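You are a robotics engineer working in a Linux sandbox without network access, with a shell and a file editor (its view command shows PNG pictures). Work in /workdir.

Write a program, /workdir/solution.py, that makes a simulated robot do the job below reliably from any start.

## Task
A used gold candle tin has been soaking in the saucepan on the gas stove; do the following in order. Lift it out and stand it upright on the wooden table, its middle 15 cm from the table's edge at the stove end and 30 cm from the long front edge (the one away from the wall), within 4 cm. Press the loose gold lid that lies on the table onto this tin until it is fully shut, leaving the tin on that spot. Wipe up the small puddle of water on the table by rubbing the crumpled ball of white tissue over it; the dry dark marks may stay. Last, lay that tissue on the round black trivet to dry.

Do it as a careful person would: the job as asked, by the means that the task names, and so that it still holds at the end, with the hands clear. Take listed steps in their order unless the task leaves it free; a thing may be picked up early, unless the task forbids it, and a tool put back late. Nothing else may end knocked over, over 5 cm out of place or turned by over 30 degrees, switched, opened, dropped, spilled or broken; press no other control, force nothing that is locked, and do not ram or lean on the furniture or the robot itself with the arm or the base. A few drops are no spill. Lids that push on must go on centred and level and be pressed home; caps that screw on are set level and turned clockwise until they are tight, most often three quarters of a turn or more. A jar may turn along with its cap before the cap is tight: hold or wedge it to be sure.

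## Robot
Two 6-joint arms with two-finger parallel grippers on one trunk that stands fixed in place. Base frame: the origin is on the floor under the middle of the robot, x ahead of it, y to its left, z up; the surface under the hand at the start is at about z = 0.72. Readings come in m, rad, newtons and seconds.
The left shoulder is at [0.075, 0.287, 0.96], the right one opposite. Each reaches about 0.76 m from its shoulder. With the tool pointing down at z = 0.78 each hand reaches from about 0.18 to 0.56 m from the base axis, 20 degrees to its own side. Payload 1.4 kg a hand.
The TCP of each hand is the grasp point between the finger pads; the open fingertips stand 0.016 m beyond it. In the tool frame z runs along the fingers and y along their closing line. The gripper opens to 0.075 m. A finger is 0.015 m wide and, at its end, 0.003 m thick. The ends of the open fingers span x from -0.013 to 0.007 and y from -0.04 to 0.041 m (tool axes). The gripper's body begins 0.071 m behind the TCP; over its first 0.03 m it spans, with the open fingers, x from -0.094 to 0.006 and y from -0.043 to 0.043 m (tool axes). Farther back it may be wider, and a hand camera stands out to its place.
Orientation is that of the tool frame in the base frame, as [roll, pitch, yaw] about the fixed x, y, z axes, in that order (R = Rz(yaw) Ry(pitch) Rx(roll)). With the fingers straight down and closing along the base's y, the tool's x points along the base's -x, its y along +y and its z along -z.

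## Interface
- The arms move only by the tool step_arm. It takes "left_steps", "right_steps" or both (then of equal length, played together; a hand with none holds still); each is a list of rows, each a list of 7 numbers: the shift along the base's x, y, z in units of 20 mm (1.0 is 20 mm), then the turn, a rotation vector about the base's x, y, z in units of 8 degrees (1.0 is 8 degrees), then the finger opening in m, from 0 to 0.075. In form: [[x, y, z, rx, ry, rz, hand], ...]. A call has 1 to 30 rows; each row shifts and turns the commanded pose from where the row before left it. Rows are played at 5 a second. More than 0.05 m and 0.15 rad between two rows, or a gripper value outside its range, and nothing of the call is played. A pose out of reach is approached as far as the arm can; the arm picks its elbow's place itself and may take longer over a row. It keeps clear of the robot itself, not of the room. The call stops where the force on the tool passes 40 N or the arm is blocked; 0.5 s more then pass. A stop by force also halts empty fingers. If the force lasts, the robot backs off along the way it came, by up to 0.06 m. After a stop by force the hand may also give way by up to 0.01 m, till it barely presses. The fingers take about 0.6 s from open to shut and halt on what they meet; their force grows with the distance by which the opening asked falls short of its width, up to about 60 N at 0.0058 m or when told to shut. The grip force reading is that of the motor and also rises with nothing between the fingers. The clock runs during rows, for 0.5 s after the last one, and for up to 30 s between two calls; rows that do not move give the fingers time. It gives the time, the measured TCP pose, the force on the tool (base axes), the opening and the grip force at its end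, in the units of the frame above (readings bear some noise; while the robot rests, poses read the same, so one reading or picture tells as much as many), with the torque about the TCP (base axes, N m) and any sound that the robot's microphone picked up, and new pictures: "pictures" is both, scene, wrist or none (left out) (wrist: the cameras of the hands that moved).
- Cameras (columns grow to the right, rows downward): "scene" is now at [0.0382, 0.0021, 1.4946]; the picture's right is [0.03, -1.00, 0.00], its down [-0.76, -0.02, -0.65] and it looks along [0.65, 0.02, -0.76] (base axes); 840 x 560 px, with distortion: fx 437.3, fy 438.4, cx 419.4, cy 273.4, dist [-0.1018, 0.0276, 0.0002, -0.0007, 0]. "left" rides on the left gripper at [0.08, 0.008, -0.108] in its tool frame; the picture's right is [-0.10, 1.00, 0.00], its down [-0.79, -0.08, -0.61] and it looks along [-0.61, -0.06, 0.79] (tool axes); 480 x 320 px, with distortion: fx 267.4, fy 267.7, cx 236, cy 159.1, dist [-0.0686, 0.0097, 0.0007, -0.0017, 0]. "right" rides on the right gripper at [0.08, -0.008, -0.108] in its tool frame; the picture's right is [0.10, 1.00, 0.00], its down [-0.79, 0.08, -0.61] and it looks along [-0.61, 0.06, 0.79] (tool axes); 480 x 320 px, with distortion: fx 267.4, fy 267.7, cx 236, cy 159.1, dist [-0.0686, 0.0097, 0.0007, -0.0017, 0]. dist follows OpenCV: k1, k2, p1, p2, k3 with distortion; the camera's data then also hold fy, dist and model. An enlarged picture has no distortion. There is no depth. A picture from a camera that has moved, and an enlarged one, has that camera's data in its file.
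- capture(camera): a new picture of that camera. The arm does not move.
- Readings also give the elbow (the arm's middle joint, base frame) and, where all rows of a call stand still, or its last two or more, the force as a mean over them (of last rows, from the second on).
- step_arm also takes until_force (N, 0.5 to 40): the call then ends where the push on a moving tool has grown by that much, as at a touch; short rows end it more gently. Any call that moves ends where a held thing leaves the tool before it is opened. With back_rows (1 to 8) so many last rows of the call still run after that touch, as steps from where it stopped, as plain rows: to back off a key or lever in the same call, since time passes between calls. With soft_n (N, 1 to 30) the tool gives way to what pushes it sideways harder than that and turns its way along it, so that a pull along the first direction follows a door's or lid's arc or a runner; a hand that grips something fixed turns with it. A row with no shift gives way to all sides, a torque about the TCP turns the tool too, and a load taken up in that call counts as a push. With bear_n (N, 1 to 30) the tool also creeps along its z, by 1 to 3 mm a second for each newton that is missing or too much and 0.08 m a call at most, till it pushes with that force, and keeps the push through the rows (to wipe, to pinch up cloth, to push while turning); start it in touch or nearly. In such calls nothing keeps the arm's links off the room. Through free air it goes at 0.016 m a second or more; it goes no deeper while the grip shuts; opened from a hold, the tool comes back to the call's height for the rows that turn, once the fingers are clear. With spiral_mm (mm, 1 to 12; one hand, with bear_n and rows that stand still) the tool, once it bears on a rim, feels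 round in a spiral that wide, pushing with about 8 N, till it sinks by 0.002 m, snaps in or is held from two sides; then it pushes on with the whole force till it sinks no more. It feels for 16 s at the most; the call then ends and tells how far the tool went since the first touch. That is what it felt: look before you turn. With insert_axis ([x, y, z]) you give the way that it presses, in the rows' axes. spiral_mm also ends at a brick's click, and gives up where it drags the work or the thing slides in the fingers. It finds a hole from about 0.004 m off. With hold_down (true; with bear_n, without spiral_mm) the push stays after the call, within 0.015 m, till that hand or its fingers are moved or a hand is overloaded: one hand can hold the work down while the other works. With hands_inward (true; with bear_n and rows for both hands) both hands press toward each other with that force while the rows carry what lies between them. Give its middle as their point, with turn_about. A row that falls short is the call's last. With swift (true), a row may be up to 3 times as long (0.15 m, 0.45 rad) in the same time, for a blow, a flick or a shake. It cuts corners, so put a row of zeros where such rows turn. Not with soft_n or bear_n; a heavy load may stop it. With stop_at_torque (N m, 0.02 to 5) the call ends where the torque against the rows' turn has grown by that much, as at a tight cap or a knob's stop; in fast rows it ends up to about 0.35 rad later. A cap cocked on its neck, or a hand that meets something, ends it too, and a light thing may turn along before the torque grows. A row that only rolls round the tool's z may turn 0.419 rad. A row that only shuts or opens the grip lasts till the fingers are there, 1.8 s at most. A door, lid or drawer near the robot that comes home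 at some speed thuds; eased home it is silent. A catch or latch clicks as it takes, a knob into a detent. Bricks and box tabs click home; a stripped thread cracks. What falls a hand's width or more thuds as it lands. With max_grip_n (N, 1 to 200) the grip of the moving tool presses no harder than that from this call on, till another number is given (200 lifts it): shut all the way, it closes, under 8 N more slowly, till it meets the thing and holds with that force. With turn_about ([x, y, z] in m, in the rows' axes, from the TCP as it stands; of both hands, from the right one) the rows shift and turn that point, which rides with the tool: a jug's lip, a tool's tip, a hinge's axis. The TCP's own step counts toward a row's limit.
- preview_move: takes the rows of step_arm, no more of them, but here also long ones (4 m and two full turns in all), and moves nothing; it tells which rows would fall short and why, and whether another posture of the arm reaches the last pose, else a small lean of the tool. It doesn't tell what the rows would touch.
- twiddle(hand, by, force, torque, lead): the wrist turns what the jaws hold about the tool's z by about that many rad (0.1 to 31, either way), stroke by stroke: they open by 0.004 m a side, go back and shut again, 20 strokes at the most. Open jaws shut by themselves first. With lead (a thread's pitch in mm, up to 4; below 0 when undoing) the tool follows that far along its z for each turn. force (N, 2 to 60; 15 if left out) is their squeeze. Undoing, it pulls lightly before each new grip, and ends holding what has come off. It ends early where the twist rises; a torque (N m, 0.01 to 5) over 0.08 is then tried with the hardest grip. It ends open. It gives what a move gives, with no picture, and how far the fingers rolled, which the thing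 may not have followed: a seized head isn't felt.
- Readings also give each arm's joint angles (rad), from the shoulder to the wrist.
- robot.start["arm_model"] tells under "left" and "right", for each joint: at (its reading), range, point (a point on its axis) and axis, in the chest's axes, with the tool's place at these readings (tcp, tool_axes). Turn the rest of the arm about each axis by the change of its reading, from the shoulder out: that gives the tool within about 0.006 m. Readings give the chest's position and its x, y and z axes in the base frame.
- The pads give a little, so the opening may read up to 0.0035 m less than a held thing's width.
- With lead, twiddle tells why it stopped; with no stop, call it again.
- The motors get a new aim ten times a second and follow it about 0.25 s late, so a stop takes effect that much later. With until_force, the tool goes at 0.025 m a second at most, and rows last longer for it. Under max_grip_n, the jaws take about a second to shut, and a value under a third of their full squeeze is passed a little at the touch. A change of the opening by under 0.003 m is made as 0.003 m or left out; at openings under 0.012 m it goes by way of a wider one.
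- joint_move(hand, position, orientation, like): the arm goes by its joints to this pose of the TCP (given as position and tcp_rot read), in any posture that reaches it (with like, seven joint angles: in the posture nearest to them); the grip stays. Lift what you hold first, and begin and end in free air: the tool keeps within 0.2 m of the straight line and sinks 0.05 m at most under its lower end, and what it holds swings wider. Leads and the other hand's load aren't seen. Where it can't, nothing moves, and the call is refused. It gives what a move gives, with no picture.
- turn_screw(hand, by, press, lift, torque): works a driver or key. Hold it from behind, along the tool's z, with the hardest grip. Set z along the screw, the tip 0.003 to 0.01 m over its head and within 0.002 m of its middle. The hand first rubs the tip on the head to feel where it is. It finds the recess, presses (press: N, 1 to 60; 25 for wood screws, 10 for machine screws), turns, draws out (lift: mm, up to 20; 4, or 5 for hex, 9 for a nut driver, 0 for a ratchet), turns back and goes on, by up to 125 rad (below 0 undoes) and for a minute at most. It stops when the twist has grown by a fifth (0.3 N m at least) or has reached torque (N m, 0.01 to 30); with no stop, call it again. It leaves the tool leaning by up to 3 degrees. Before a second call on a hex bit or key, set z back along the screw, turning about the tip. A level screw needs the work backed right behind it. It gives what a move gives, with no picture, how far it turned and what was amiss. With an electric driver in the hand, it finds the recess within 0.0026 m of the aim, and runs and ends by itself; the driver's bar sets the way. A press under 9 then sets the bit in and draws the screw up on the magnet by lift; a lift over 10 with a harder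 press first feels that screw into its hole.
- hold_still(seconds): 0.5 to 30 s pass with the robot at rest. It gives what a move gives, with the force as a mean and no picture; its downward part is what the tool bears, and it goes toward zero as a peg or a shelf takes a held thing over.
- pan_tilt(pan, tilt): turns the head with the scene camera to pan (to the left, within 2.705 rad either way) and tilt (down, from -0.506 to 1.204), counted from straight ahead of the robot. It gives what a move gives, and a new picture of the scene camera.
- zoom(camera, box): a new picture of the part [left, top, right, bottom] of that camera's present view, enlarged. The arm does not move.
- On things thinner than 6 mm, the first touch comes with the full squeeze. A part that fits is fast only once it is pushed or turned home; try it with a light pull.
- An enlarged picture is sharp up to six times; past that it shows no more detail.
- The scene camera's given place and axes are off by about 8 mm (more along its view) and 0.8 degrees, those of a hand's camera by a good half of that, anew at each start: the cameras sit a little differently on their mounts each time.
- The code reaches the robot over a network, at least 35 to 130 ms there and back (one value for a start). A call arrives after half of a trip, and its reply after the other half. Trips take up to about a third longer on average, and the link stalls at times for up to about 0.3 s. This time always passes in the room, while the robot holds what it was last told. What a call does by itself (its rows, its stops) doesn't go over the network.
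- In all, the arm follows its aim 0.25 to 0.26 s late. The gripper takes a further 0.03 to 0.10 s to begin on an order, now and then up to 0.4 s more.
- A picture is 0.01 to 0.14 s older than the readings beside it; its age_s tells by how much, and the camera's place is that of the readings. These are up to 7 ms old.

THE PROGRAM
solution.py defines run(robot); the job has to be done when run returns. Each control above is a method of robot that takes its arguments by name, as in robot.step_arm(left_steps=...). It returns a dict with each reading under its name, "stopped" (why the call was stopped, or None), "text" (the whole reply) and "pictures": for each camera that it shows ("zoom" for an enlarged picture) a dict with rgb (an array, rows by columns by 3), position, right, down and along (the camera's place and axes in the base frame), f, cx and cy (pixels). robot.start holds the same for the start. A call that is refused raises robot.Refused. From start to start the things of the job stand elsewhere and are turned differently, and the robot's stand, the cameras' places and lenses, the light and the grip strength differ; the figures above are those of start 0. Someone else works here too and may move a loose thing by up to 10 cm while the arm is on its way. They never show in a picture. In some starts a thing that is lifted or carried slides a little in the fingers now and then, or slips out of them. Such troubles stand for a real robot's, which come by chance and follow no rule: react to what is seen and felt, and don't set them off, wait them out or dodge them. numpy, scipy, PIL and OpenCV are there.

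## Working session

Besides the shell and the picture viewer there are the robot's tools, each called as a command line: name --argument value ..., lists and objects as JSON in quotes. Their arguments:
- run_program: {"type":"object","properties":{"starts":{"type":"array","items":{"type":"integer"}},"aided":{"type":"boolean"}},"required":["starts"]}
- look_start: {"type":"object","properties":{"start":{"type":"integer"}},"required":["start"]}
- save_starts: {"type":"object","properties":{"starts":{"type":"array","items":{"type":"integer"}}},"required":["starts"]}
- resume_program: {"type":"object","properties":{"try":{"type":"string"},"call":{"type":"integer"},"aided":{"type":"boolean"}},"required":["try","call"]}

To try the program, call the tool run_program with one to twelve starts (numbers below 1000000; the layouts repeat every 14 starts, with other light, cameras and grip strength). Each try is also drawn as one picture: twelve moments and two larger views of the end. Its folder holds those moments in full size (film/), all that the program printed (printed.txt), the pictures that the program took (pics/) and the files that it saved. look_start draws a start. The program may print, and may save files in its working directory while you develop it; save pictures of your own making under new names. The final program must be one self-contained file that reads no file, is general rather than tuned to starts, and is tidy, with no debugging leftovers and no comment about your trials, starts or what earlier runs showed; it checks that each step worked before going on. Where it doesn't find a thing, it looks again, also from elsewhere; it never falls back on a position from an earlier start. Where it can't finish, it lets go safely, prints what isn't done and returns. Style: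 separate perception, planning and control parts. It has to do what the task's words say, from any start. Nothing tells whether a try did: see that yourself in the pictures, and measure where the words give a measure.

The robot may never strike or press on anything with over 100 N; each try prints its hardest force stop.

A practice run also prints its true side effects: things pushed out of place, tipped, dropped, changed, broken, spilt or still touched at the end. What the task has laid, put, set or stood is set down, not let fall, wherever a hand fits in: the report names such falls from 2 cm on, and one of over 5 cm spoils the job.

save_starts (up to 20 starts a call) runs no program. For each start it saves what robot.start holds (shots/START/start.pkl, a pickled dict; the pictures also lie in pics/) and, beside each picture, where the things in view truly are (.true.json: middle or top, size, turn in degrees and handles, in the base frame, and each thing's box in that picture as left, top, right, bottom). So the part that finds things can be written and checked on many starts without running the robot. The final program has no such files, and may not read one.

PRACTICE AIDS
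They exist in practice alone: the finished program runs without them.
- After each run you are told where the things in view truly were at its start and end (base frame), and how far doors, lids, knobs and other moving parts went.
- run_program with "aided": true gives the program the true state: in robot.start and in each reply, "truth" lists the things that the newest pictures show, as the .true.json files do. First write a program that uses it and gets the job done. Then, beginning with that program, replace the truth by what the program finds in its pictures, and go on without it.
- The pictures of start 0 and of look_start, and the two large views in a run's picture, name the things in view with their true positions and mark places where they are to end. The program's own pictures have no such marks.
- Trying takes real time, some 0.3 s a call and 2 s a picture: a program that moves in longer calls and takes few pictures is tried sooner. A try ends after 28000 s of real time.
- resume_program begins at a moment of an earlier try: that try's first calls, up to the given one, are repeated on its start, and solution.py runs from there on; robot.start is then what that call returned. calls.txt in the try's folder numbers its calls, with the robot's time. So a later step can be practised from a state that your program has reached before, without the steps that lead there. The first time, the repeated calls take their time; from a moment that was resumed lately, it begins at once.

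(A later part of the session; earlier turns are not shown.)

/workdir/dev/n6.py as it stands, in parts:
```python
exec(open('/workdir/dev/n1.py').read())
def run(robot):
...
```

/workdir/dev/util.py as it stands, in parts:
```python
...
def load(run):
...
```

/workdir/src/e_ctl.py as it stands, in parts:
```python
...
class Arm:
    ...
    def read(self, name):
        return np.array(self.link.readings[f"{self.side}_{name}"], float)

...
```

run_program --starts '[128,129,130,131,132,133,134]'

```text
start 128: the program ran to its end; ended at 300 s after 193 calls; force stops 0; side effects: none; picture: runs/074_start128/film.png
truly, at the start (base frame, m): used tin middle [0.389, 0.233, 0.775], turned -45.0 degrees; table middle top [0.601, -0.177, 0.72], turned -45.0 degrees; crumpled tissue middle [0.658, -0.157, 0.729], its own corners [[0.613, -0.15, 0.726], [0.663, -0.19, 0.72], [0.699, -0.158, 0.72], [0.656, -0.124, 0.721]], 61% lying open; saucepan middle [0.431, 0.176, 0.785], turned -57.0 degrees; tin lid middle [0.58, -0.042, 0.726], turned -45.0 degrees; trivet middle [0.583, -0.315, 0.729], turned 44.0 degrees; gas knob middle [0.272, 0.213, 0.644], turned to -0.0 degrees (shut 0.0, open -120.0)
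truly, at the end (base frame, m): used tin middle [0.42, -0.103, 0.747], turned -99.0 degrees; table middle top [0.601, -0.177, 0.72], turned -45.0 degrees; crumpled tissue middle [0.658, -0.157, 0.729], its own corners [[0.613, -0.15, 0.726], [0.663, -0.19, 0.72], [0.699, -0.158, 0.72], [0.656, -0.124, 0.721]], 61% lying open; trivet top [0.583, -0.315, 0.738], turned 44.0 degrees; saucepan middle [0.431, 0.176, 0.785], turned -57.0 degrees; gas knob middle [0.272, 0.213, 0.644], turned to -0.0 degrees (shut 0.0, open -120.0)
truly, parts that move: gas knob turns from 0 (shut) to -120 (open) degrees: -0 at the start, -0 to -0 on the way, -0 at the end; lighter button slides from 0 (shut) to 4 (open) mm: -0 at the start, -0 to -0 on the way, -0 at the end
Setback: the tin is not where the left hand expects it
Setback: the lid is not between the fingers
Setback: the lid is not between the fingers
Setback: the lid is not between the fingers
Setback: the lid is not between the fingers
Setback: the lid is not between the fingers
Not done: the lid is shut
Not done: the puddle is wiped up
Not done: the tissue lies on the trivet

start 129: the program ran to its end; ended at 454 s after 223 calls; force stops 0; side effects: none; picture: runs/074_start129/film.png
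truly, at the start (base frame, m): used tin middle [0.424, 0.198, 0.775], turned -45.0 degrees; table middle top [0.636, -0.212, 0.72], turned -45.0 degrees; crumpled tissue middle [0.694, -0.192, 0.729], its own corners [[0.648, -0.185, 0.726], [0.698, -0.226, 0.72], [0.734, -0.194, 0.72], [0.691, -0.159, 0.721]], 61% lying open; trivet top [0.607, -0.387, 0.738], turned 22.0 degrees; saucepan middle [0.467, 0.141, 0.785], turned -57.0 degrees; gas knob middle [0.308, 0.178, 0.644], turned to -0.0 degrees (shut 0.0, open -120.0); tin lid middle [0.615, -0.078, 0.726], turned -45.0 degrees; pen cap middle [0.659, 0.162, 0.724], turned -108.0 degrees; trivet middle [0.607, -0.387, 0.729], turned 22.0 degrees; tin lid middle [0.712, 0.19, 0.769], turned -47.0 degrees; fineliner pen middle [0.695, 0.152, 0.724], turned -108.0 degrees; tin lid middle [0.74, 0.068, 0.769], turned -51.0 degrees; oil bottle middle [0.727, 0.122, 0.749], turned -37.0 degrees; candle tin middle [0.712, 0.19, 0.747], turned -47.0 degrees; tin lid middle [0.736, 0.0, 0.751], turned -43.0 degrees; candle tin middle [0.74, 0.068, 0.747], turned -51.0 degrees
truly, at the end (base frame, m): used tin middle [0.477, -0.134, 0.747], turned -77.0 degrees; table middle top [0.636, -0.212, 0.72], turned -45.0 degrees; crumpled tissue middle [0.615, -0.377, 0.744], its own corners [[0.595, -0.364, 0.741], [0.604, -0.382, 0.738], [0.644, -0.388, 0.74], [0.618, -0.368, 0.738]], 25% lying open; trivet top [0.607, -0.387, 0.738], turned 22.0 degrees; saucepan middle [0.467, 0.141, 0.785], turned -57.0 degrees
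truly, parts that move: gas knob turns from 0 (shut) to -120 (open) degrees: -0 at the start, -0 to -0 on the way, -0 at the end; lighter button slides from 0 (shut) to 4 (open) mm: -0 at the start, -0 to -0 on the way, -0 at the end; scale power button slides from 0 (shut) to 1 (open) mm: -0 at the start, -0 to -0 on the way, -0 at the end; scale tare button slides from 0 (shut) to 1 (open) mm: -0 at the start, -0 to -0 on the way, -0 at the end; notebook cover turns from 0 (shut) to 178 (open) degrees: -0 at the start, -0 to -0 on the way, -0 at the end
Setback: the tin is not where the left hand expects it
The soaked tissue leaves drops and a thin film on 18 square cm

start 130: the program ran to its end; ended at 405 s after 270 calls; force stops 0; side effects: none; picture: runs/074_start130/film.png
truly, at the start (base frame, m): used tin middle [0.389, 0.233, 0.775], turned -45.0 degrees; table middle top [0.601, -0.177, 0.72], turned -45.0 degrees; crumpled tissue middle [0.658, -0.157, 0.729], its own corners [[0.613, -0.15, 0.726], [0.663, -0.19, 0.72], [0.699, -0.158, 0.72], [0.656, -0.124, 0.721]], 61% lying open; trivet top [0.6, -0.442, 0.738], turned -18.0 degrees; saucepan middle [0.431, 0.176, 0.785], turned -57.0 degrees; gas knob middle [0.272, 0.213, 0.644], turned to -0.0 degrees (shut 0.0, open -120.0); tin lid middle [0.58, -0.042, 0.726], turned -45.0 degrees; pen cap middle [0.623, 0.198, 0.724], turned -108.0 degrees; bottle cap middle [0.692, 0.158, 0.772], turned -37.0 degrees; tin lid middle [0.677, 0.226, 0.769], turned -47.0 degrees; fineliner pen middle [0.66, 0.187, 0.724], turned -108.0 degrees; tin lid middle [0.704, 0.103, 0.769], turned -51.0 degrees; oil bottle middle [0.692, 0.158, 0.749], turned -37.0 degrees; candle tin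 middle [0.677, 0.226, 0.747], turned -47.0 degrees; tin lid middle [0.701, 0.035, 0.751], turned -43.0 degrees; candle tin middle [0.704, 0.103, 0.747], turned -51.0 degrees
truly, at the end (base frame, m): used tin middle [0.458, -0.088, 0.747], turned -79.0 degrees; table middle top [0.601, -0.177, 0.72], turned -45.0 degrees; crumpled tissue middle [0.712, -0.185, 0.73], its own corners [[0.679, -0.189, 0.727], [0.721, -0.197, 0.721], [0.752, -0.174, 0.727], [0.698, -0.174, 0.725]], 30% lying open; trivet top [0.6, -0.442, 0.738], turned -18.0 degrees; saucepan middle [0.431, 0.176, 0.785], turned -57.0 degrees; gas knob middle [0.272, 0.213, 0.644], turned to -0.0 degrees (shut 0.0, open -120.0)
truly, parts that move: gas knob turns from 0 (shut) to -120 (open) degrees: -0 at the start, -0 to -0 on the way, -0 at the end; lighter button slides from 0 (shut) to 4 (open) mm: -0 at the start, -0 to -0 on the way, -0 at the end; scale power button slides from 0 (shut) to 1 (open) mm: -0 at the start, -0 to -0 on the way, -0 at the end; scale tare button slides from 0 (shut) to 1 (open) mm: -0 at the start, -0 to -0 on the way, -0 at the end; scale light button slides from 0 (shut) to 1 (open) mm: -0 at the start, -0 to -0 on the way, -0 at the end
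Setback: the right hand does not reach [ 1.069 -0.762  0.845]
Setback: the right hand does not reach [ 1.069 -0.762  0.845]
Setback: the right hand does not reach [ 1.069 -0.762  0.845]
Setback: the tissue is nowhere to be seen
Setback: the tissue is nowhere to be seen
Setback: the tissue is nowhere to be seen
Setback: the tissue is nowhere to be seen
Setback: the tissue is nowhere to be seen
Setback: the tissue is nowhere to be seen
Not done: the puddle is wiped up
Not done: the tissue lies on the trivet

start 131: the program ran to its end; ended at 429 s after 211 calls; force stops 0; side effects: none; picture: runs/074_start131/film.png
truly, at the start (base frame, m): used tin middle [0.389, 0.233, 0.775], turned -45.0 degrees; table middle top [0.601, -0.177, 0.72], turned -45.0 degrees; crumpled tissue middle [0.658, -0.157, 0.729], its own corners [[0.613, -0.15, 0.726], [0.663, -0.19, 0.72], [0.699, -0.158, 0.72], [0.656, -0.124, 0.721]], 61% lying open; saucepan middle [0.431, 0.176, 0.785], turned -57.0 degrees; trivet middle [0.552, -0.356, 0.729], turned 71.0 degrees; tin lid middle [0.58, -0.042, 0.726], turned -45.0 degrees; gas knob middle [0.272, 0.213, 0.644], turned to -0.0 degrees (shut 0.0, open -120.0); lighter middle [0.69, -0.062, 0.726], turned -15.0 degrees
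truly, at the end (base frame, m): used tin middle [0.454, -0.074, 0.747], turned -87.0 degrees; table middle top [0.601, -0.177, 0.72], turned -45.0 degrees; crumpled tissue middle [0.549, -0.342, 0.747], its own corners [[0.521, -0.339, 0.754], [0.553, -0.324, 0.739], [0.579, -0.357, 0.746], [0.556, -0.342, 0.763]], 22% lying open; trivet top [0.552, -0.356, 0.738], turned 71.0 degrees; saucepan middle [0.431, 0.176, 0.785], turned -57.0 degrees; gas knob middle [0.272, 0.213, 0.644], turned to -0.0 degrees (shut 0.0, open -120.0); trivet middle [0.552, -0.356, 0.729], turned 71.0 degrees
truly, parts that move: gas knob turns from 0 (shut) to -120 (open) degrees: -0 at the start, -0 to -0 on the way, -0 at the end; lighter button slides from 0 (shut) to 4 (open) mm: -0 at the start, -0 to -0 on the way, -0 at the end; scale power button slides from 0 (shut) to 1 (open) mm: -0 at the start, -0 to -0 on the way, -0 at the end; scale tare button slides from 0 (shut) to 1 (open) mm: -0 at the start, -0 to -0 on the way, -0 at the end; scale light button slides from 0 (shut) to 1 (open) mm: -0 at the start, -0 to -0 on the way, -0 at the end; notebook cover turns from 0 (shut) to 178 (open) degrees: -0 at the start, -0 to -0 on the way, -0 at the end
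The soaked tissue leaves drops and a thin film on 16 square cm

start 132: the program ran to its end; ended at 422 s after 207 calls; force stops 0; side effects: none; picture: runs/074_start132/film.png
truly, at the start (base frame, m): used tin middle [0.389, 0.233, 0.775], turned -45.0 degrees; table middle top [0.601, -0.177, 0.72], turned -45.0 degrees; crumpled tissue middle [0.658, -0.157, 0.729], its own corners [[0.613, -0.15, 0.726], [0.663, -0.19, 0.72], [0.699, -0.158, 0.72], [0.656, -0.124, 0.721]], 61% lying open; trivet top [0.527, -0.438, 0.738], turned -136.0 degrees; saucepan middle [0.431, 0.176, 0.785], turned -57.0 degrees; gas knob middle [0.272, 0.213, 0.644], turned to -0.0 degrees (shut 0.0, open -120.0); tin lid middle [0.58, -0.042, 0.726], turned -45.0 degrees; trivet middle [0.527, -0.438, 0.729], turned -136.0 degrees
truly, at the end (base frame, m): used tin middle [0.459, -0.095, 0.747], turned -85.0 degrees; table middle top [0.601, -0.177, 0.72], turned -45.0 degrees; crumpled tissue middle [0.536, -0.443, 0.747], its own corners [[0.515, -0.418, 0.744], [0.531, -0.441, 0.739], [0.55, -0.456, 0.747], [0.55, -0.436, 0.748]], 21% lying open; trivet top [0.527, -0.438, 0.738], turned -136.0 degrees; saucepan middle [0.431, 0.176, 0.785], turned -57.0 degrees; trivet middle [0.527, -0.438, 0.729], turned -136.0 degrees; gas knob middle [0.272, 0.213, 0.644], turned to -0.0 degrees (shut 0.0, open -120.0)
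truly, parts that move: gas knob turns from 0 (shut) to -120 (open) degrees: -0 at the start, -0 to -0 on the way, -0 at the end; scale power button slides from 0 (shut) to 1 (open) mm: -0 at the start, -0 to -0 on the way, -0 at the end; scale tare button slides from 0 (shut) to 1 (open) mm: -0 at the start, -0 to -0 on the way, -0 at the end; scale light button slides from 0 (shut) to 1 (open) mm: -0 at the start, -0 to -0 on the way, -0 at the end; lighter button slides from 0 (shut) to 4 (open) mm: -0 at the start, -0 to -0 on the way, -0 at the end; notebook cover turns from 0 (shut) to 178 (open) degrees: -0 at the start, -0 to -0 on the way, -0 at the end
The soaked tissue leaves drops and a thin film on 11 square cm

start 133: the program ran to its end; ended at 426 s after 214 calls; force stops 0; side effects: none; picture: runs/074_start133/film.png
truly, at the start (base frame, m): used tin middle [0.389, 0.233, 0.775], turned -45.0 degrees; table middle top [0.601, -0.177, 0.72], turned -45.0 degrees; crumpled tissue middle [0.658, -0.157, 0.729], its own corners [[0.613, -0.15, 0.726], [0.663, -0.19, 0.72], [0.699, -0.158, 0.72], [0.656, -0.124, 0.721]], 61% lying open; trivet top [0.545, -0.445, 0.738], turned -167.0 degrees; saucepan middle [0.431, 0.176, 0.785], turned -57.0 degrees; gas knob middle [0.272, 0.213, 0.644], turned to -0.0 degrees (shut 0.0, open -120.0); pen cap middle [0.623, 0.198, 0.724], turned -108.0 degrees; tin lid middle [0.58, -0.042, 0.726], turned -45.0 degrees; tin lid middle [0.677, 0.226, 0.769], turned -47.0 degrees; bottle cap middle [0.692, 0.158, 0.772], turned -37.0 degrees; fineliner pen middle [0.66, 0.187, 0.724], turned -108.0 degrees; candle tin middle [0.677, 0.226, 0.747], turned -47.0 degrees; oil bottle middle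 [0.692, 0.158, 0.749], turned -37.0 degrees; trivet middle [0.545, -0.445, 0.729], turned -167.0 degrees; tin lid middle [0.704, 0.103, 0.769], turned -51.0 degrees; bottle cap middle [0.716, 0.165, 0.772], turned 75.0 degrees
truly, at the end (base frame, m): used tin middle [0.447, -0.084, 0.747], turned -87.0 degrees; table middle top [0.601, -0.177, 0.72], turned -45.0 degrees; crumpled tissue middle [0.553, -0.43, 0.747], its own corners [[0.541, -0.403, 0.752], [0.542, -0.451, 0.743], [0.562, -0.445, 0.745], [0.574, -0.429, 0.743]], 28% lying open; trivet top [0.545, -0.445, 0.738], turned -167.0 degrees; saucepan middle [0.431, 0.176, 0.785], turned -57.0 degrees; trivet middle [0.545, -0.445, 0.729], turned -167.0 degrees; gas knob middle [0.272, 0.213, 0.644], turned to -0.0 degrees (shut 0.0, open -120.0)
truly, parts that move: gas knob turns from 0 (shut) to -120 (open) degrees: -0 at the start, -0 to -0 on the way, -0 at the end; lighter button slides from 0 (shut) to 4 (open) mm: -0 at the start, -0 to -0 on the way, -0 at the end; scale power button slides from 0 (shut) to 1 (open) mm: -0 at the start, -0 to -0 on the way, -0 at the end; notebook cover turns from 0 (shut) to 178 (open) degrees: -0 at the start, -0 to -0 on the way, -0 at the end
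The soaked tissue leaves drops and a thin film on 14 square cm

start 134: the program ran to its end; ended at 449 s after 225 calls; force stops 0; side effects: none; picture: runs/074_start134/film.png
truly, at the start (base frame, m): used tin middle [0.389, 0.233, 0.775], turned -45.0 degrees; table middle top [0.601, -0.177, 0.72], turned -45.0 degrees; crumpled tissue middle [0.658, -0.157, 0.729], its own corners [[0.613, -0.15, 0.726], [0.663, -0.19, 0.72], [0.699, -0.158, 0.72], [0.656, -0.124, 0.721]], 61% lying open; trivet middle [0.564, -0.346, 0.729], turned -20.0 degrees; saucepan middle [0.431, 0.176, 0.785], turned -57.0 degrees; tin lid middle [0.58, -0.042, 0.726], turned -45.0 degrees; gas knob middle [0.272, 0.213, 0.644], turned to -0.0 degrees (shut 0.0, open -120.0); lighter middle [0.69, -0.062, 0.726], turned -15.0 degrees
truly, at the end (base frame, m): used tin middle [0.433, -0.1, 0.747], turned -38.0 degrees; table middle top [0.601, -0.177, 0.72], turned -45.0 degrees; crumpled tissue middle [0.57, -0.341, 0.746], its own corners [[0.546, -0.354, 0.741], [0.577, -0.322, 0.742], [0.593, -0.329, 0.745], [0.572, -0.36, 0.756]], 27% lying open; trivet top [0.564, -0.346, 0.738], turned -20.0 degrees; saucepan middle [0.431, 0.176, 0.785], turned -57.0 degrees; trivet middle [0.564, -0.346, 0.729], turned -20.0 degrees; gas knob middle [0.272, 0.213, 0.644], turned to -0.0 degrees (shut 0.0, open -120.0)
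truly, parts that move: gas knob turns from 0 (shut) to -120 (open) degrees: -0 at the start, -0 to -0 on the way, -0 at the end; lighter button slides from 0 (shut) to 4 (open) mm: -0 at the start, -0 to -0 on the way, -0 at the end; notebook cover turns from 0 (shut) to 178 (open) degrees: -0 at the start, -0 to -0 on the way, -0 at the end
Setback: the tin is not where the left hand expects it
The soaked tissue leaves drops and a thin film on 10 square cm
```

```bash
cd /workdir; cat > dev/allp.py <<'E'
import cv2,numpy as np,glob,json,sys
r,a,b,out=sys.argv[1],int(sys.argv[2]),int(sys.argv[3]),sys.argv[4]; ims=[]; W,H,C=225,150,7
for f in sorted(glob.glob(f'/workdir/runs/{r}/pics/*.png')):
    n=f.split('/')[-1]
    if 'scene' in n or not a<=int(n[:3])<=b: continue
    im=cv2.imread(f); h,w=im.shape[:2]; c=min(W/w,H/h); im=cv2.resize(im,(int(w*c),int(h*c)),interpolation=cv2.INTER_AREA)
    c=np.zeros((H,W,3),np.uint8); c[:im.shape[0],:im.shape[1]]=im; cv2.putText(c,n[:3],(4,16),0,0.55,(0,255,255),2); ims.append(c)
while len(ims)%C: ims.append(np.zeros_like(ims[0]))
cv2.imwrite('/workdir/dev/'+out,np.vstack([np.hstack(ims[i:i+C]) for i in range(0,len(ims),C)]))
E
python3 dev/allp.py 074_start128 40 400 a.png; python3 dev/allp.py 074_start130 120 330 b.png; python3 - <<'E'
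import glob,json
d='/workdir/runs/074_start128'
print(open(d+'/calls.txt').read().replace(' s step_arm','').replace(' s zoom','z').replace(' s pan_tilt','P').replace('\n','; ')[300:1500])
for f in sorted(glob.glob(d+'/pics/*.json'))[14:48]:
    p=json.load(open(f))
    if p['position'][2]<1.3: print(f.split('/')[-1][:3],[round(x,3) for x in p['position']],[round(x,2) for x in p['along']])
E
```

```text
54.1; 35 55.3; 36 56.3; 37 57.4; 38 58.6; 39 59.8; 40 61.3; 41 62.1; 42 63.7; 43 65.6; 44 67.8; 45 73.6; 46 74.6P; 47 75.0z; 48 76.2P; 49 76.7z; 50 81.0; 51 82.1; 52 82.2z; 53 83.4; 54 85.8; 55 86.9; 56 87.0z; 57 88.2; 58 90.2; 59 91.3; 60 91.4z; 61 92.6; 62 96.2; 63 97.3; 64 97.4z; 65 99.1; 66 99.2z; 67 100.4; 68 100.5z; 69 102.5; 70 107.3; 71 109.9; 72 111.8; 73 117.4; 74 118.5P; 75 118.8z; 76 120.1P; 77 120.5z; 78 125.0; 79 126.0; 80 126.1z; 81 127.3; 82 129.6; 83 130.8; 84 130.9z; 85 132.1; 86 134.0; 87 135.2; 88 135.3z; 89 136.5; 90 139.8; 91 141.0; 92 141.1z; 93 142.8; 94 142.8z; 95 144.1; 96 144.1z; 97 146.4; 98 151.3; 99 153.1; 100 155.1; 101 160.6; 102 161.7P; 103 162.0z; 104 163.3P; 105 163.7z; 106 168.4; 107 169.6; 108 169.7z; 109 171.0; 110 173.3; 111 174.5; 112 174.6z; 113 175.8; 114 177.7; 115 178.9; 116 179.0z; 117 180.2; 118 183.7; 119 184.8; 120 184.9z; 121 186.6; 122 186.7z; 123 187.9; 124 188.0z; 125 190.2; 126 195.2; 127 197.4; 128 199.4; 129 204.9; 130 206.0P; 131 206.3z; 132 207.7P; 133 208.1z; 134 212.9; 135 214.0; 136 214.1z; 137 215.3; 138 217.7; 139 218.8; 140 218.9z; 141 220.1; 142 222.1; 143 223.2; 144 223.3z; 145 224.5; 146 228.3; 147 229.8; 148 229.9z;
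035 [0.293, 0.252, 0.972] [0.89, 0.12, -0.44]
040 [0.339, 0.006, 0.849] [0.6, -0.67, -0.44]
064 [0.392, -0.448, 0.893] [0.8, -0.27, -0.54]
068 [0.181, -0.321, 0.893] [0.84, -0.04, -0.54]
073 [0.341, -0.413, 0.893] [0.81, -0.24, -0.54]
078 [0.469, -0.166, 0.852] [0.6, 0.72, -0.35]
080 [0.486, -0.142, 0.832] [0.61, 0.73, -0.31]
082 [0.485, -0.143, 0.816] [0.6, 0.74, -0.31]
097 [0.393, -0.45, 0.893] [0.8, -0.27, -0.53]
102 [0.181, -0.321, 0.891] [0.84, -0.04, -0.53]
107 [0.341, -0.412, 0.896] [0.81, -0.24, -0.54]
111 [0.469, -0.162, 0.85] [0.68, 0.66, -0.31]
114 [0.489, -0.141, 0.826] [0.69, 0.67, -0.27]
116 [0.488, -0.139, 0.813] [0.69, 0.67, -0.27]
130 [0.393, -0.449, 0.895] [0.8, -0.27, -0.53]
135 [0.181, -0.321, 0.893] [0.84, -0.04, -0.54]
139 [0.342, -0.413, 0.895] [0.81, -0.24, -0.53]
144 [0.467, -0.167, 0.84] [0.69, 0.66, -0.28]
146 [0.488, -0.143, 0.822] [0.7, 0.67, -0.24]
148 [0.487, -0.142, 0.808] [0.7, 0.68, -0.24]
```

View /workdir/dev/a.png

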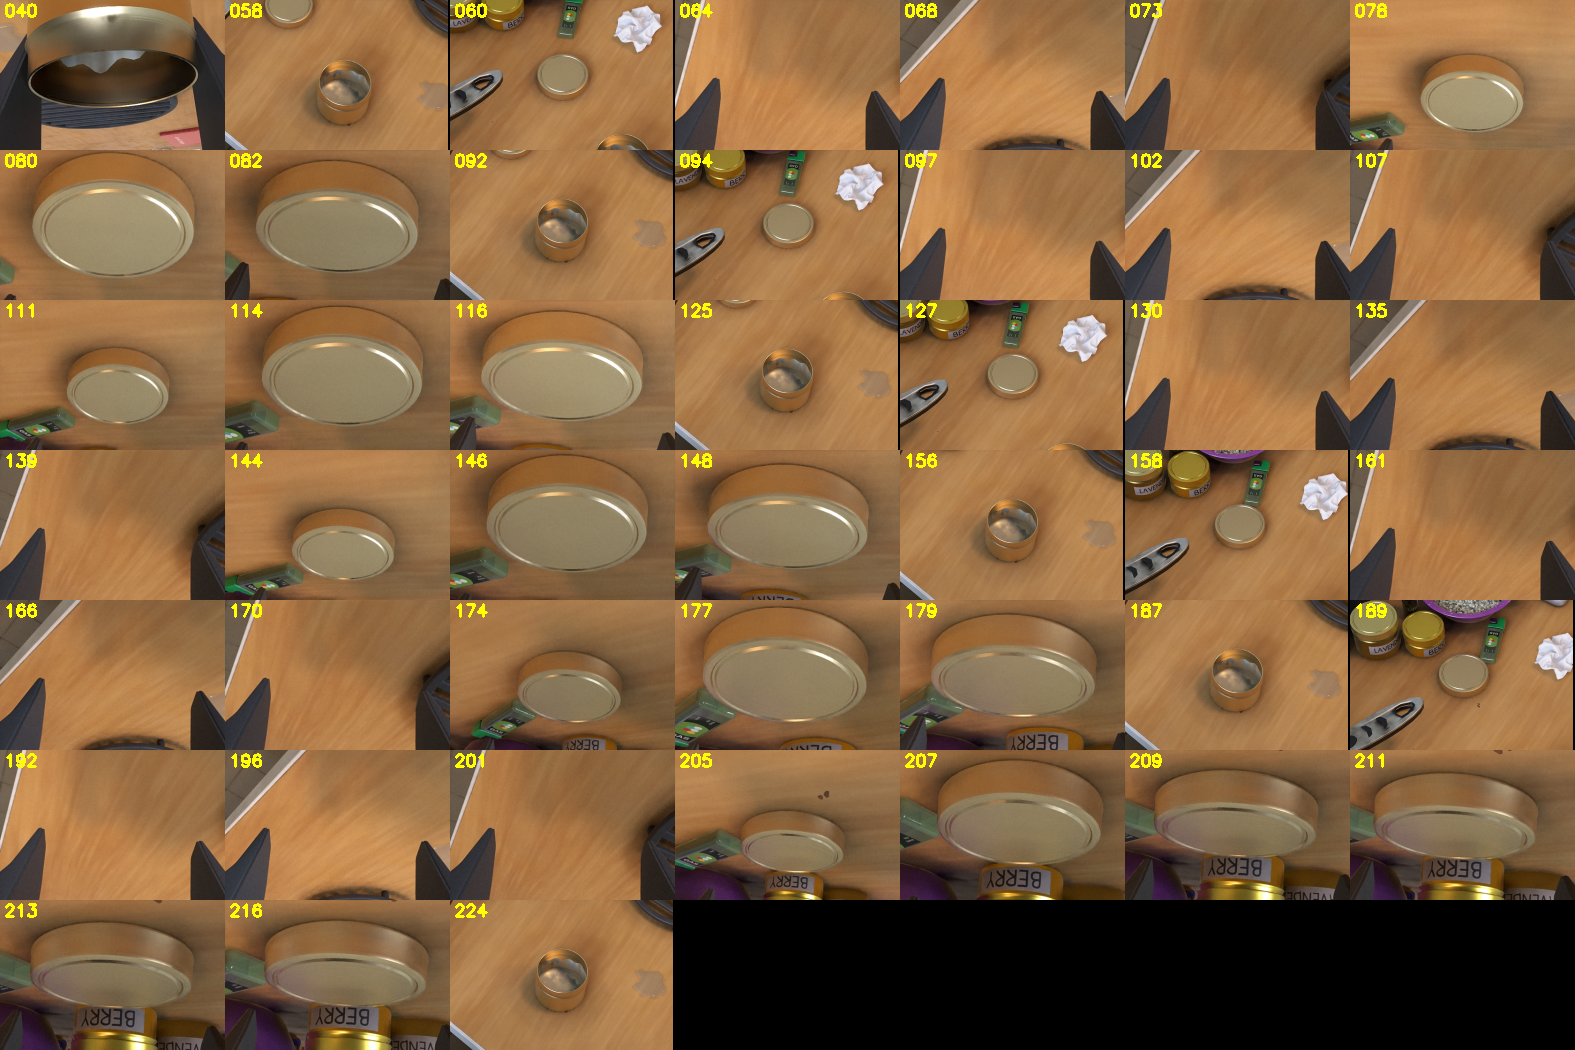

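View /workdir/dev/b.png

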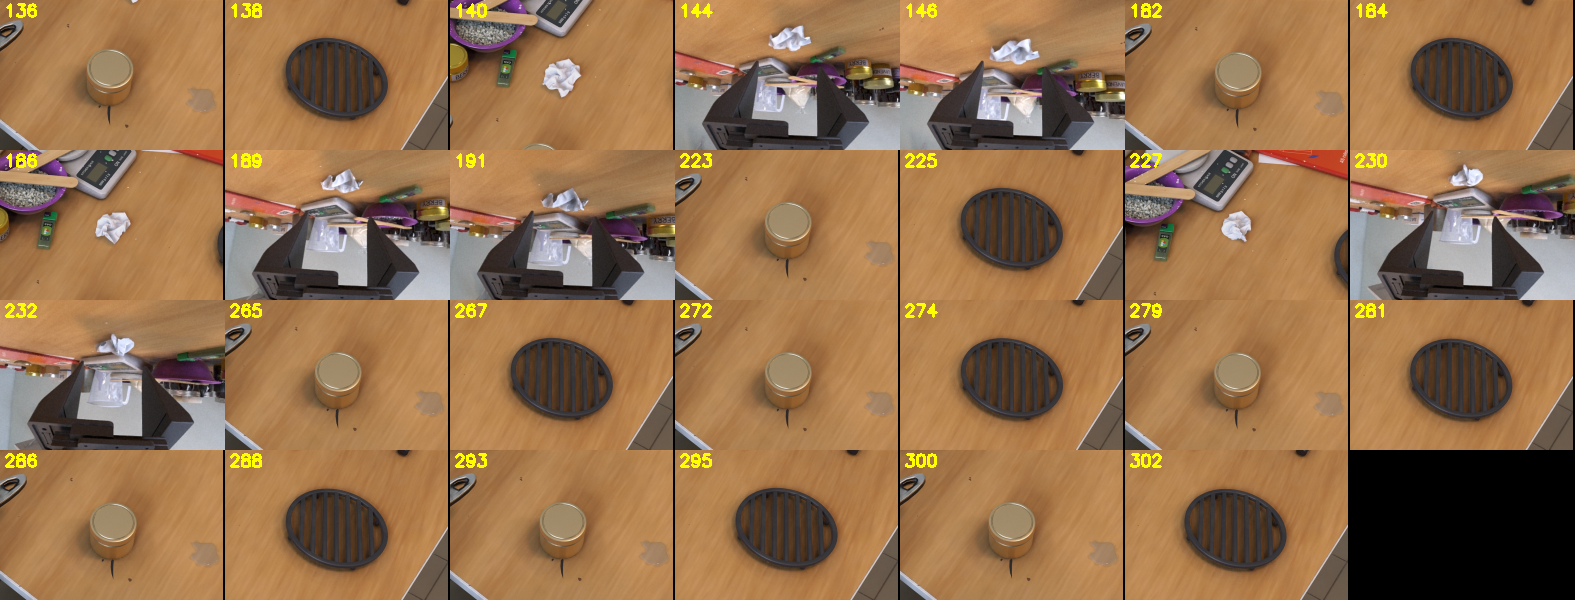

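```bash
cd /workdir; wc -l src/*.py; md5sum solution.py; cat src/a_head.py src/b_view.py
```

```text
  110 src/a_head.py
  249 src/b_view.py
  344 src/c_scene.py
  223 src/d_kin.py
  214 src/e_ctl.py
  469 src/f_job.py
 1609 total
29df4c3957bd4f51493d1d0172128715  solution.py
"""Lift a candle tin out of a saucepan, lid it, wipe up a puddle and lay the tissue on the trivet.

Parts: geometry, perception (pictures -> places), planning (places -> hand poses),
control (hand poses -> motor rows) and the job, which ties them together.
Lengths are in metres, angles in radians, places in the robot's base frame.
"""
from collections import Counter
from contextlib import suppress
from dataclasses import dataclass
from itertools import product
from typing import Callable

import cv2
import numpy as np
from scipy import ndimage
from scipy.spatial import KDTree
from scipy.spatial.transform import Rotation

TABLE_Z = 0.72
TIN_RADIUS, TIN_HEIGHT = 0.034, 0.054
RIM_RADIUS = 0.033
LID_RADIUS, LID_HEIGHT = 0.0355, 0.012
PAN_RADIUS, PAN_FLOOR_Z, PAN_RIM_Z = 0.090, 0.748, 0.829
HANDLE_END, HANDLE_HALF_WIDTH = 0.24, 0.014
TRIVET_RADIUS, TRIVET_HEIGHT = 0.09, 0.018
TISSUE_Z = TABLE_Z + 0.01
TISSUE_LEAD = 0.03  # how far the middle of the pinched tissue lies ahead of the fingertips
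WIPED_RADIUS = 0.13  # how far from the puddle's middle the rubbing may spread water
SPOT_FROM_END, SPOT_FROM_FRONT = 0.15, 0.30
EDGING = 0.009  # how far inside the table's white edge its wood seems to end
# Colours as (tint, tolerance); see tints().
WOOD_TINT = (0.0, 0.0, -0.1), (0.10, 0.20, 0.6)
LID_TINT = (0.19, 0.39, 0.10), (0.085, 0.18, 0.4)
WATER_TINT = (0.10, 0.33, -0.02), (0.08, 0.17, 0.25)
PLATE_FRONT, PLATE_TOP = 0.18, 0.865  # the plate that carries the shoulders, with a margin
OPEN = 0.075
TIP = np.array([0.007, 0.0, 0.016])  # the fingertips' corner on the camera's side, tool frame
UP = np.array([0.0, 0.0, 1.0])


class Setback(Exception):
    """A step did not work out; the job looks again and decides what to do next."""


# ----------------------------------------------------------------------------------------------
# Geometry
# ----------------------------------------------------------------------------------------------

def unit(v):
    return v / np.linalg.norm(v, axis=-1, keepdims=True)


def turn(rotvec):
    return Rotation.from_rotvec(rotvec).as_matrix()


def rotvec(matrix):
    return Rotation.from_matrix(matrix).as_rotvec()


def angle_between(a, b):
    return float(np.arctan2(np.linalg.norm(np.cross(a, b)), a @ b))


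def align(a, b):
    """The least rotation that takes direction a to direction b."""
    axis = np.cross(a, b)
    size = np.linalg.norm(axis)
    return np.eye(3) if size < 1e-9 else turn(axis / size * angle_between(a, b))


def at_height(point, z):
    return np.array([point[0], point[1], z])


def flat_distance(a, b):
    return float(np.hypot(a[0] - b[0], a[1] - b[1]))


def heading(yaw):
    return np.array([np.cos(yaw), np.sin(yaw), 0.0])


def tool_axes(yaw, tilt):
    """Fingers that close level and lean by tilt from straight down toward the heading yaw."""
    return turn(UP * yaw) @ turn([0.0, -tilt, 0.0]) @ np.diag([-1.0, 1.0, -1.0])


@dataclass
class Ring:
    """A circle in space; support is the share of its outline that a picture showed."""
    centre: np.ndarray
    normal: np.ndarray
    radius: float
    support: float = 0.0

    def spokes(self, count):
        t = np.linspace(0, 2 * np.pi, count, endpoint=False)
        return np.c_[np.cos(t), np.sin(t), 0 * t] @ align(UP, self.normal).T

    def points(self, count):
        return self.centre + self.radius * self.spokes(count)

    def in_tool(self, place, axes):
        return Ring((self.centre - place) @ axes, self.normal @ axes, self.radius, self.support)

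    def in_base(self, place, axes):
        return Ring(place + axes @ self.centre, axes @ self.normal, self.radius, self.support)


# ----------------------------------------------------------------------------------------------
# Perception
# ----------------------------------------------------------------------------------------------

class View:
    """A picture with its lens and the camera's place (axes: rows right, down, along)."""

    def __init__(self, picture, position=None, axes=None):
        self.rgb = np.asarray(picture["rgb"], np.float32)
        self.size = np.array(self.rgb.shape[1::-1])
        self.position = np.array(picture["position"] if position is None else position, float)
        if axes is None:
            axes = Rotation.from_matrix([picture["right"], picture["down"], picture["along"]]).as_matrix()
        self.axes = axes
        self.focal = np.array([picture["f"], picture.get("fy", picture["f"])], float)
        self.middle = np.array([picture["cx"], picture["cy"]], float)
        self.dist = np.array(picture.get("dist", np.zeros(5)), float)

    def project(self, points):
        local = (np.asarray(points) - self.position) @ self.axes.T
        x, y = np.moveaxis(local[..., :2] / np.maximum(local[..., 2:], 1e-3), -1, 0)
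        if self.dist.any():
            k1, k2, p1, p2, k3 = self.dist
            r2 = np.minimum(x * x + y * y, 2.0)
            gain = 1 + r2 * (k1 + r2 * (k2 + r2 * k3))
            x, y = (x * gain + 2 * p1 * x * y + p2 * (r2 + 2 * x * x),
                    y * gain + 2 * p2 * x * y + p1 * (r2 + 2 * y * y))
        return np.stack([x, y], -1) * self.focal + self.middle

    def rays(self, pixels):
        pixels = np.asarray(pixels, float)
        flat = ((pixels - self.middle) / self.focal).reshape(-1, 1, 2)
        flat = cv2.undistortPoints(flat, np.eye(3), self.dist).reshape(pixels.shape)
        return unit(np.concatenate([flat, np.ones(flat.shape[:-1] + (1,))], -1) @ self.axes)

    def on_level(self, pixels, z):
        rays = self.rays(pixels)
        return self.position + rays * (z - self.position[2]) / rays[..., 2:]

    def inside(self, pixels, margin=0):
        return np.all((pixels >= margin) & (pixels <= self.size - 1 - margin), axis=-1)

    def pixel_size(self, point):
        return float((point - self.position) @ self.axes[2]) / self.focal[0]

    def box_around(self, points, margin=0.0):
        """A zoom box of the picture's own shape that holds the points."""
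        pixels = self.project(points)
        low, high = pixels.min(0), pixels.max(0)
        share = np.clip(((high - low) * (1 + margin) / self.size).max(), 1 / 6, 1.0)
        span = share * self.size
        corner = np.clip((low + high - span) / 2, 0, self.size - span)
        return [int(v) for v in np.r_[corner, corner + span]]


def blur(image, sigma):
    return cv2.GaussianBlur(image, (0, 0), sigma)


def sample(image, pixels):
    return ndimage.map_coordinates(image, [pixels[..., 1], pixels[..., 0]], order=1, mode="nearest")


def derivative(image, du, dv):
    return cv2.Sobel(image.astype(np.float32), cv2.CV_32F, du, dv, scale=1 / 8 if du + dv == 1 else 1 / 4)


class StepEdges:
    """Answers where a quantity falls off in a given direction, as at the border of a bright patch."""

    def __init__(self, image, contrast, sigma=1.2):
        smooth = blur(image / contrast, sigma) * sigma * np.sqrt(2 * np.pi)
        self.maps = [-derivative(smooth, 1, 0), -derivative(smooth, 0, 1)]

    @staticmethod
    def weights(normals):
        return [normals[..., 0], normals[..., 1]]


class LineEdges:
    """Answers where a thin bright line runs across a given direction."""

    def __init__(self, image, contrast, sigma):
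        smooth = blur(image / contrast, sigma) * 2 * sigma ** 2
        uu, uv, vv = (-derivative(smooth, *order) for order in ((2, 0), (1, 1), (0, 2)))
        self.maps = [uu, uv, vv]

    @staticmethod
    def weights(normals):
        u, v = normals[..., 0], normals[..., 1]
        return [u * u, 2 * u * v, v * v]


def outline(view, ring, count):
    """The ring's pixels and, at each, the direction that points out of the ring."""
    pixels = view.project(ring.points(count))
    along = np.roll(pixels, -1, 0) - np.roll(pixels, 1, 0)
    normals = unit(np.c_[along[:, 1], -along[:, 0]] + 1e-9)
    return pixels, normals * np.sign(np.sum(normals * (pixels - pixels.mean(0))))


def leaned(normal, a, b):
    return align(UP, normal) @ unit(np.array([a, b, 1.0]))


def ring_candidates(view, edges, guess, across, along, lean, keep=6):
    """The best places for the ring on a grid across and along the line of sight."""
    sight = unit(guess.centre - view.position)
    side = unit(np.cross(sight, view.axes[1]))
    distance = np.linalg.norm(guess.centre - view.position)
    step = max(guess.radius / 18, 2 * view.pixel_size(guess.centre))
    spread = 2 * int(np.ceil(0.7 * step / view.pixel_size(guess.centre))) + 1
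    directions = np.array([heading(a)[:2] for a in np.arange(16) * np.pi / 8])
    votes = np.array([cv2.dilate(np.clip(sum(float(w) * m for w, m in zip(edges.weights(d), edges.maps)), 0, 1),
                                 np.ones((spread, spread), np.uint8)) for d in directions])
    votes = np.pad(votes, ((0, 0), (1, 1), (1, 1)))

    def span(limit, pitch):
        return np.linspace(-limit, limit, 2 * int(round(limit / pitch)) + 1) if limit > pitch / 2 else [0.0]

    a, b, c = (g.reshape(-1, 1) for g in np.meshgrid(
        span(across, step), span(across, step), span(along, step * distance / guess.radius)))
    centres = guess.centre + a * side + b * np.cross(sight, side) + c * sight
    found = []
    for tip in span(lean, 0.07):
        ring = Ring(guess.centre, turn(side * tip) @ guess.normal, guess.radius)
        bins = np.argmax(outline(view, ring, 48)[1] @ directions.T, axis=1)
        pixels = view.project(centres[:, None] + ring.radius * ring.spokes(48))
        u, v = np.moveaxis(np.clip(np.rint(pixels) + 1, 0, view.size + 1).astype(int), -1, 0)
        scores = votes[bins, v, u].mean(1)
        found += [Ring(centres[i], ring.normal, ring.radius, scores[i]) for i in np.argsort(-scores)[:200]]
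    best = []
    for ring in sorted(found, key=lambda r: -r.support):
        if len(best) < keep and all(np.linalg.norm(np.cross(ring.centre - r.centre, sight)) > 1.5 * step for r in best):
            best.append(ring)
    return best, spread


def refine_ring(view, edges, ring, guess, along, lean, window):
    """Pulls the ring onto the nearest edges; the guess holds what the picture leaves open."""
    count = 120
    sight = unit(guess.centre - view.position)

    def shifted(x):
        return Ring(ring.centre + x[:3], leaned(ring.normal, x[3], x[4]), ring.radius)

    def residuals(trial):
        return np.r_[np.sum((view.project(trial.points(count)) - targets) * normals, axis=1),
                     (trial.normal - guess.normal) / max(lean, 1e-3),
                     (trial.centre - guess.centre) @ sight / max(along, 1e-4)]

    for reach in (window, 0.6 * window + 1, 3.0, 2.0):
        pixels, normals = outline(view, ring, count)
        offsets = np.linspace(-reach, reach, 2 * int(4 * reach) + 1)
        probes = pixels[:, None] + offsets[:, None] * normals[:, None]
        answer = sum(w[:, None] * sample(m, probes) for w, m in zip(edges.weights(normals), edges.maps))
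        peak = answer.argmax(1)
        strength = np.clip(answer.max(1), 0, 1) * view.inside(pixels, 3) * (peak > 0) * (peak < len(offsets) - 1)
        targets = pixels + offsets[peak, None] * normals
        start = residuals(ring)
        slopes = np.array([residuals(shifted(x)) - start for x in np.eye(5) * 1e-4]).T / 1e-4
        misses = start
        for scale in reach * np.array([1.0, 0.6, 0.4, 0.25, 0.25]):
            weights = np.r_[strength / (1 + (misses[:count] / scale) ** 2), np.ones(4)]
            x = -np.linalg.solve(slopes.T * weights @ slopes + np.eye(5), slopes.T * weights @ start)
            misses = start + slopes @ x
        ring = shifted(x)
        ring.support = float(np.mean(strength * np.exp(-0.5 * misses[:count] ** 2)))
    return ring


def fit_ring(view, edges, guess, across, along, lean):
    """The ring of the guess's size that the picture supports best, within the given limits of the guess."""
    candidates, spread = ring_candidates(view, edges, guess, across, along, lean)
    rings = [refine_ring(view, edges, ring, guess, along, lean, spread) for ring in candidates]
    rings.append(refine_ring(view, edges, guess, guess, along, lean, 4))
    return max(rings, key=lambda ring: ring.support - 0.03 * np.linalg.norm(ring.centre - guess.centre) / across)


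def tints(rgb):
    """Greenness, blueness and lightness as logarithms, all zero for the wood in this camera's colour cast."""
    r, g, b = np.moveaxis(blur(rgb, 0.8) + 6, -1, 0)
    tint = np.log(np.dstack([g / r, b / r, r + g + b]))
    wood = (r > 66) & (r < 255) & (g < 0.88 * r) & (g > 0.6 * r) & (b < 0.75 * g) & (b > 0.3 * r)
    return tint - (np.median(tint[wood], 0) if wood.mean() > 0.02 else np.log([0.72, 0.45, 380.0])).astype(np.float32)


def lid_edges(view, _place):
    """The lid's top is much paler than the wood, which its side mirrors."""
    return StepEdges(np.clip(tints(view.rgb) @ [1.0, 0.5, 0.0], -0.1, 0.55), 0.22)


def rim_edges(view, place):
    """The tin's rolled rim shows as a thin bright line."""
    brightness = np.log(view.rgb[..., :2].mean(-1) + 25)
    return LineEdges(brightness, 0.10, float(np.clip(0.0004 / view.pixel_size(place), 1.0, 2.2)))


@dataclass
class Kind:
    """A round thing that is known by the ring on its top.

    It is gripped sink below that ring, with the part of the pads that lies lead beyond the TCP.
    """
    name: str
    edges: Callable
    radius: float
    width: float
    height: float
    sink: float
    lead: float


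OPEN_TIN = Kind("tin", rim_edges, RIM_RADIUS, 2 * TIN_RADIUS, TIN_HEIGHT, 0.013, 0.004)
LID = Kind("lid", lid_edges, LID_RADIUS, 2 * LID_RADIUS, LID_HEIGHT, 0.002, 0.011)
LIDDED_TIN = Kind("lidded tin", lid_edges, LID_RADIUS, 2 * LID_RADIUS, TIN_HEIGHT + 0.002, 0.008, 0.004)


def camera_from_fingertips(view, gap):
    """The hand camera's true place in the tool frame, from the open fingertips seen against the wood.

    The view is in tool axes. Returns None unless both tips show cleanly.
    """
    pitch = 0.0001
    xs, ys = np.arange(0.020, -0.016, -pitch), np.arange(-0.06, 0.06, pitch)
    grid = np.stack(np.broadcast_arrays(xs[:, None], ys[None, :], TIP[2]), -1)
    warmth = sample(blur(view.rgb[..., 0] - 0.6 * view.rgb[..., 2], 1.0), view.project(grid))
    apexes, faces = [], []
    for sign in (-1, 1):
        near = (sign * ys > gap / 2 - 0.013) & (sign * ys < gap / 2 + 0.02)
        patch, across = warmth[:, near][:, ::sign], ys[near][::sign]
        dark, bright = np.percentile(patch[-60:], 15), np.median(patch[:120])
        labels, _ = ndimage.label(ndimage.binary_opening(patch < (dark + bright) / 2, iterations=2))
        sizes = np.bincount(labels[-20:].ravel(), minlength=2)
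        finger = labels == 1 + sizes[1:].argmax()
        top = finger.any(1).argmax()
        if bright - dark < 20 or not 5 < top < len(xs) - 100:
            return None
        inner = across[finger[top + 30:top + 90].argmax(1)]
        if np.ptp(inner) > 0.002 or not 0.002 < finger[top + 25].sum() * pitch < 0.007:
            return None
        apexes.append(xs[top])
        faces.append(np.median(inner))
    if abs(apexes[0] - apexes[1]) > 0.002:
        return None
    seen = np.array([np.mean(apexes), np.mean(faces), TIP[2]])
    return TIP - (seen - view.position) * gap / (faces[1] - faces[0])
```

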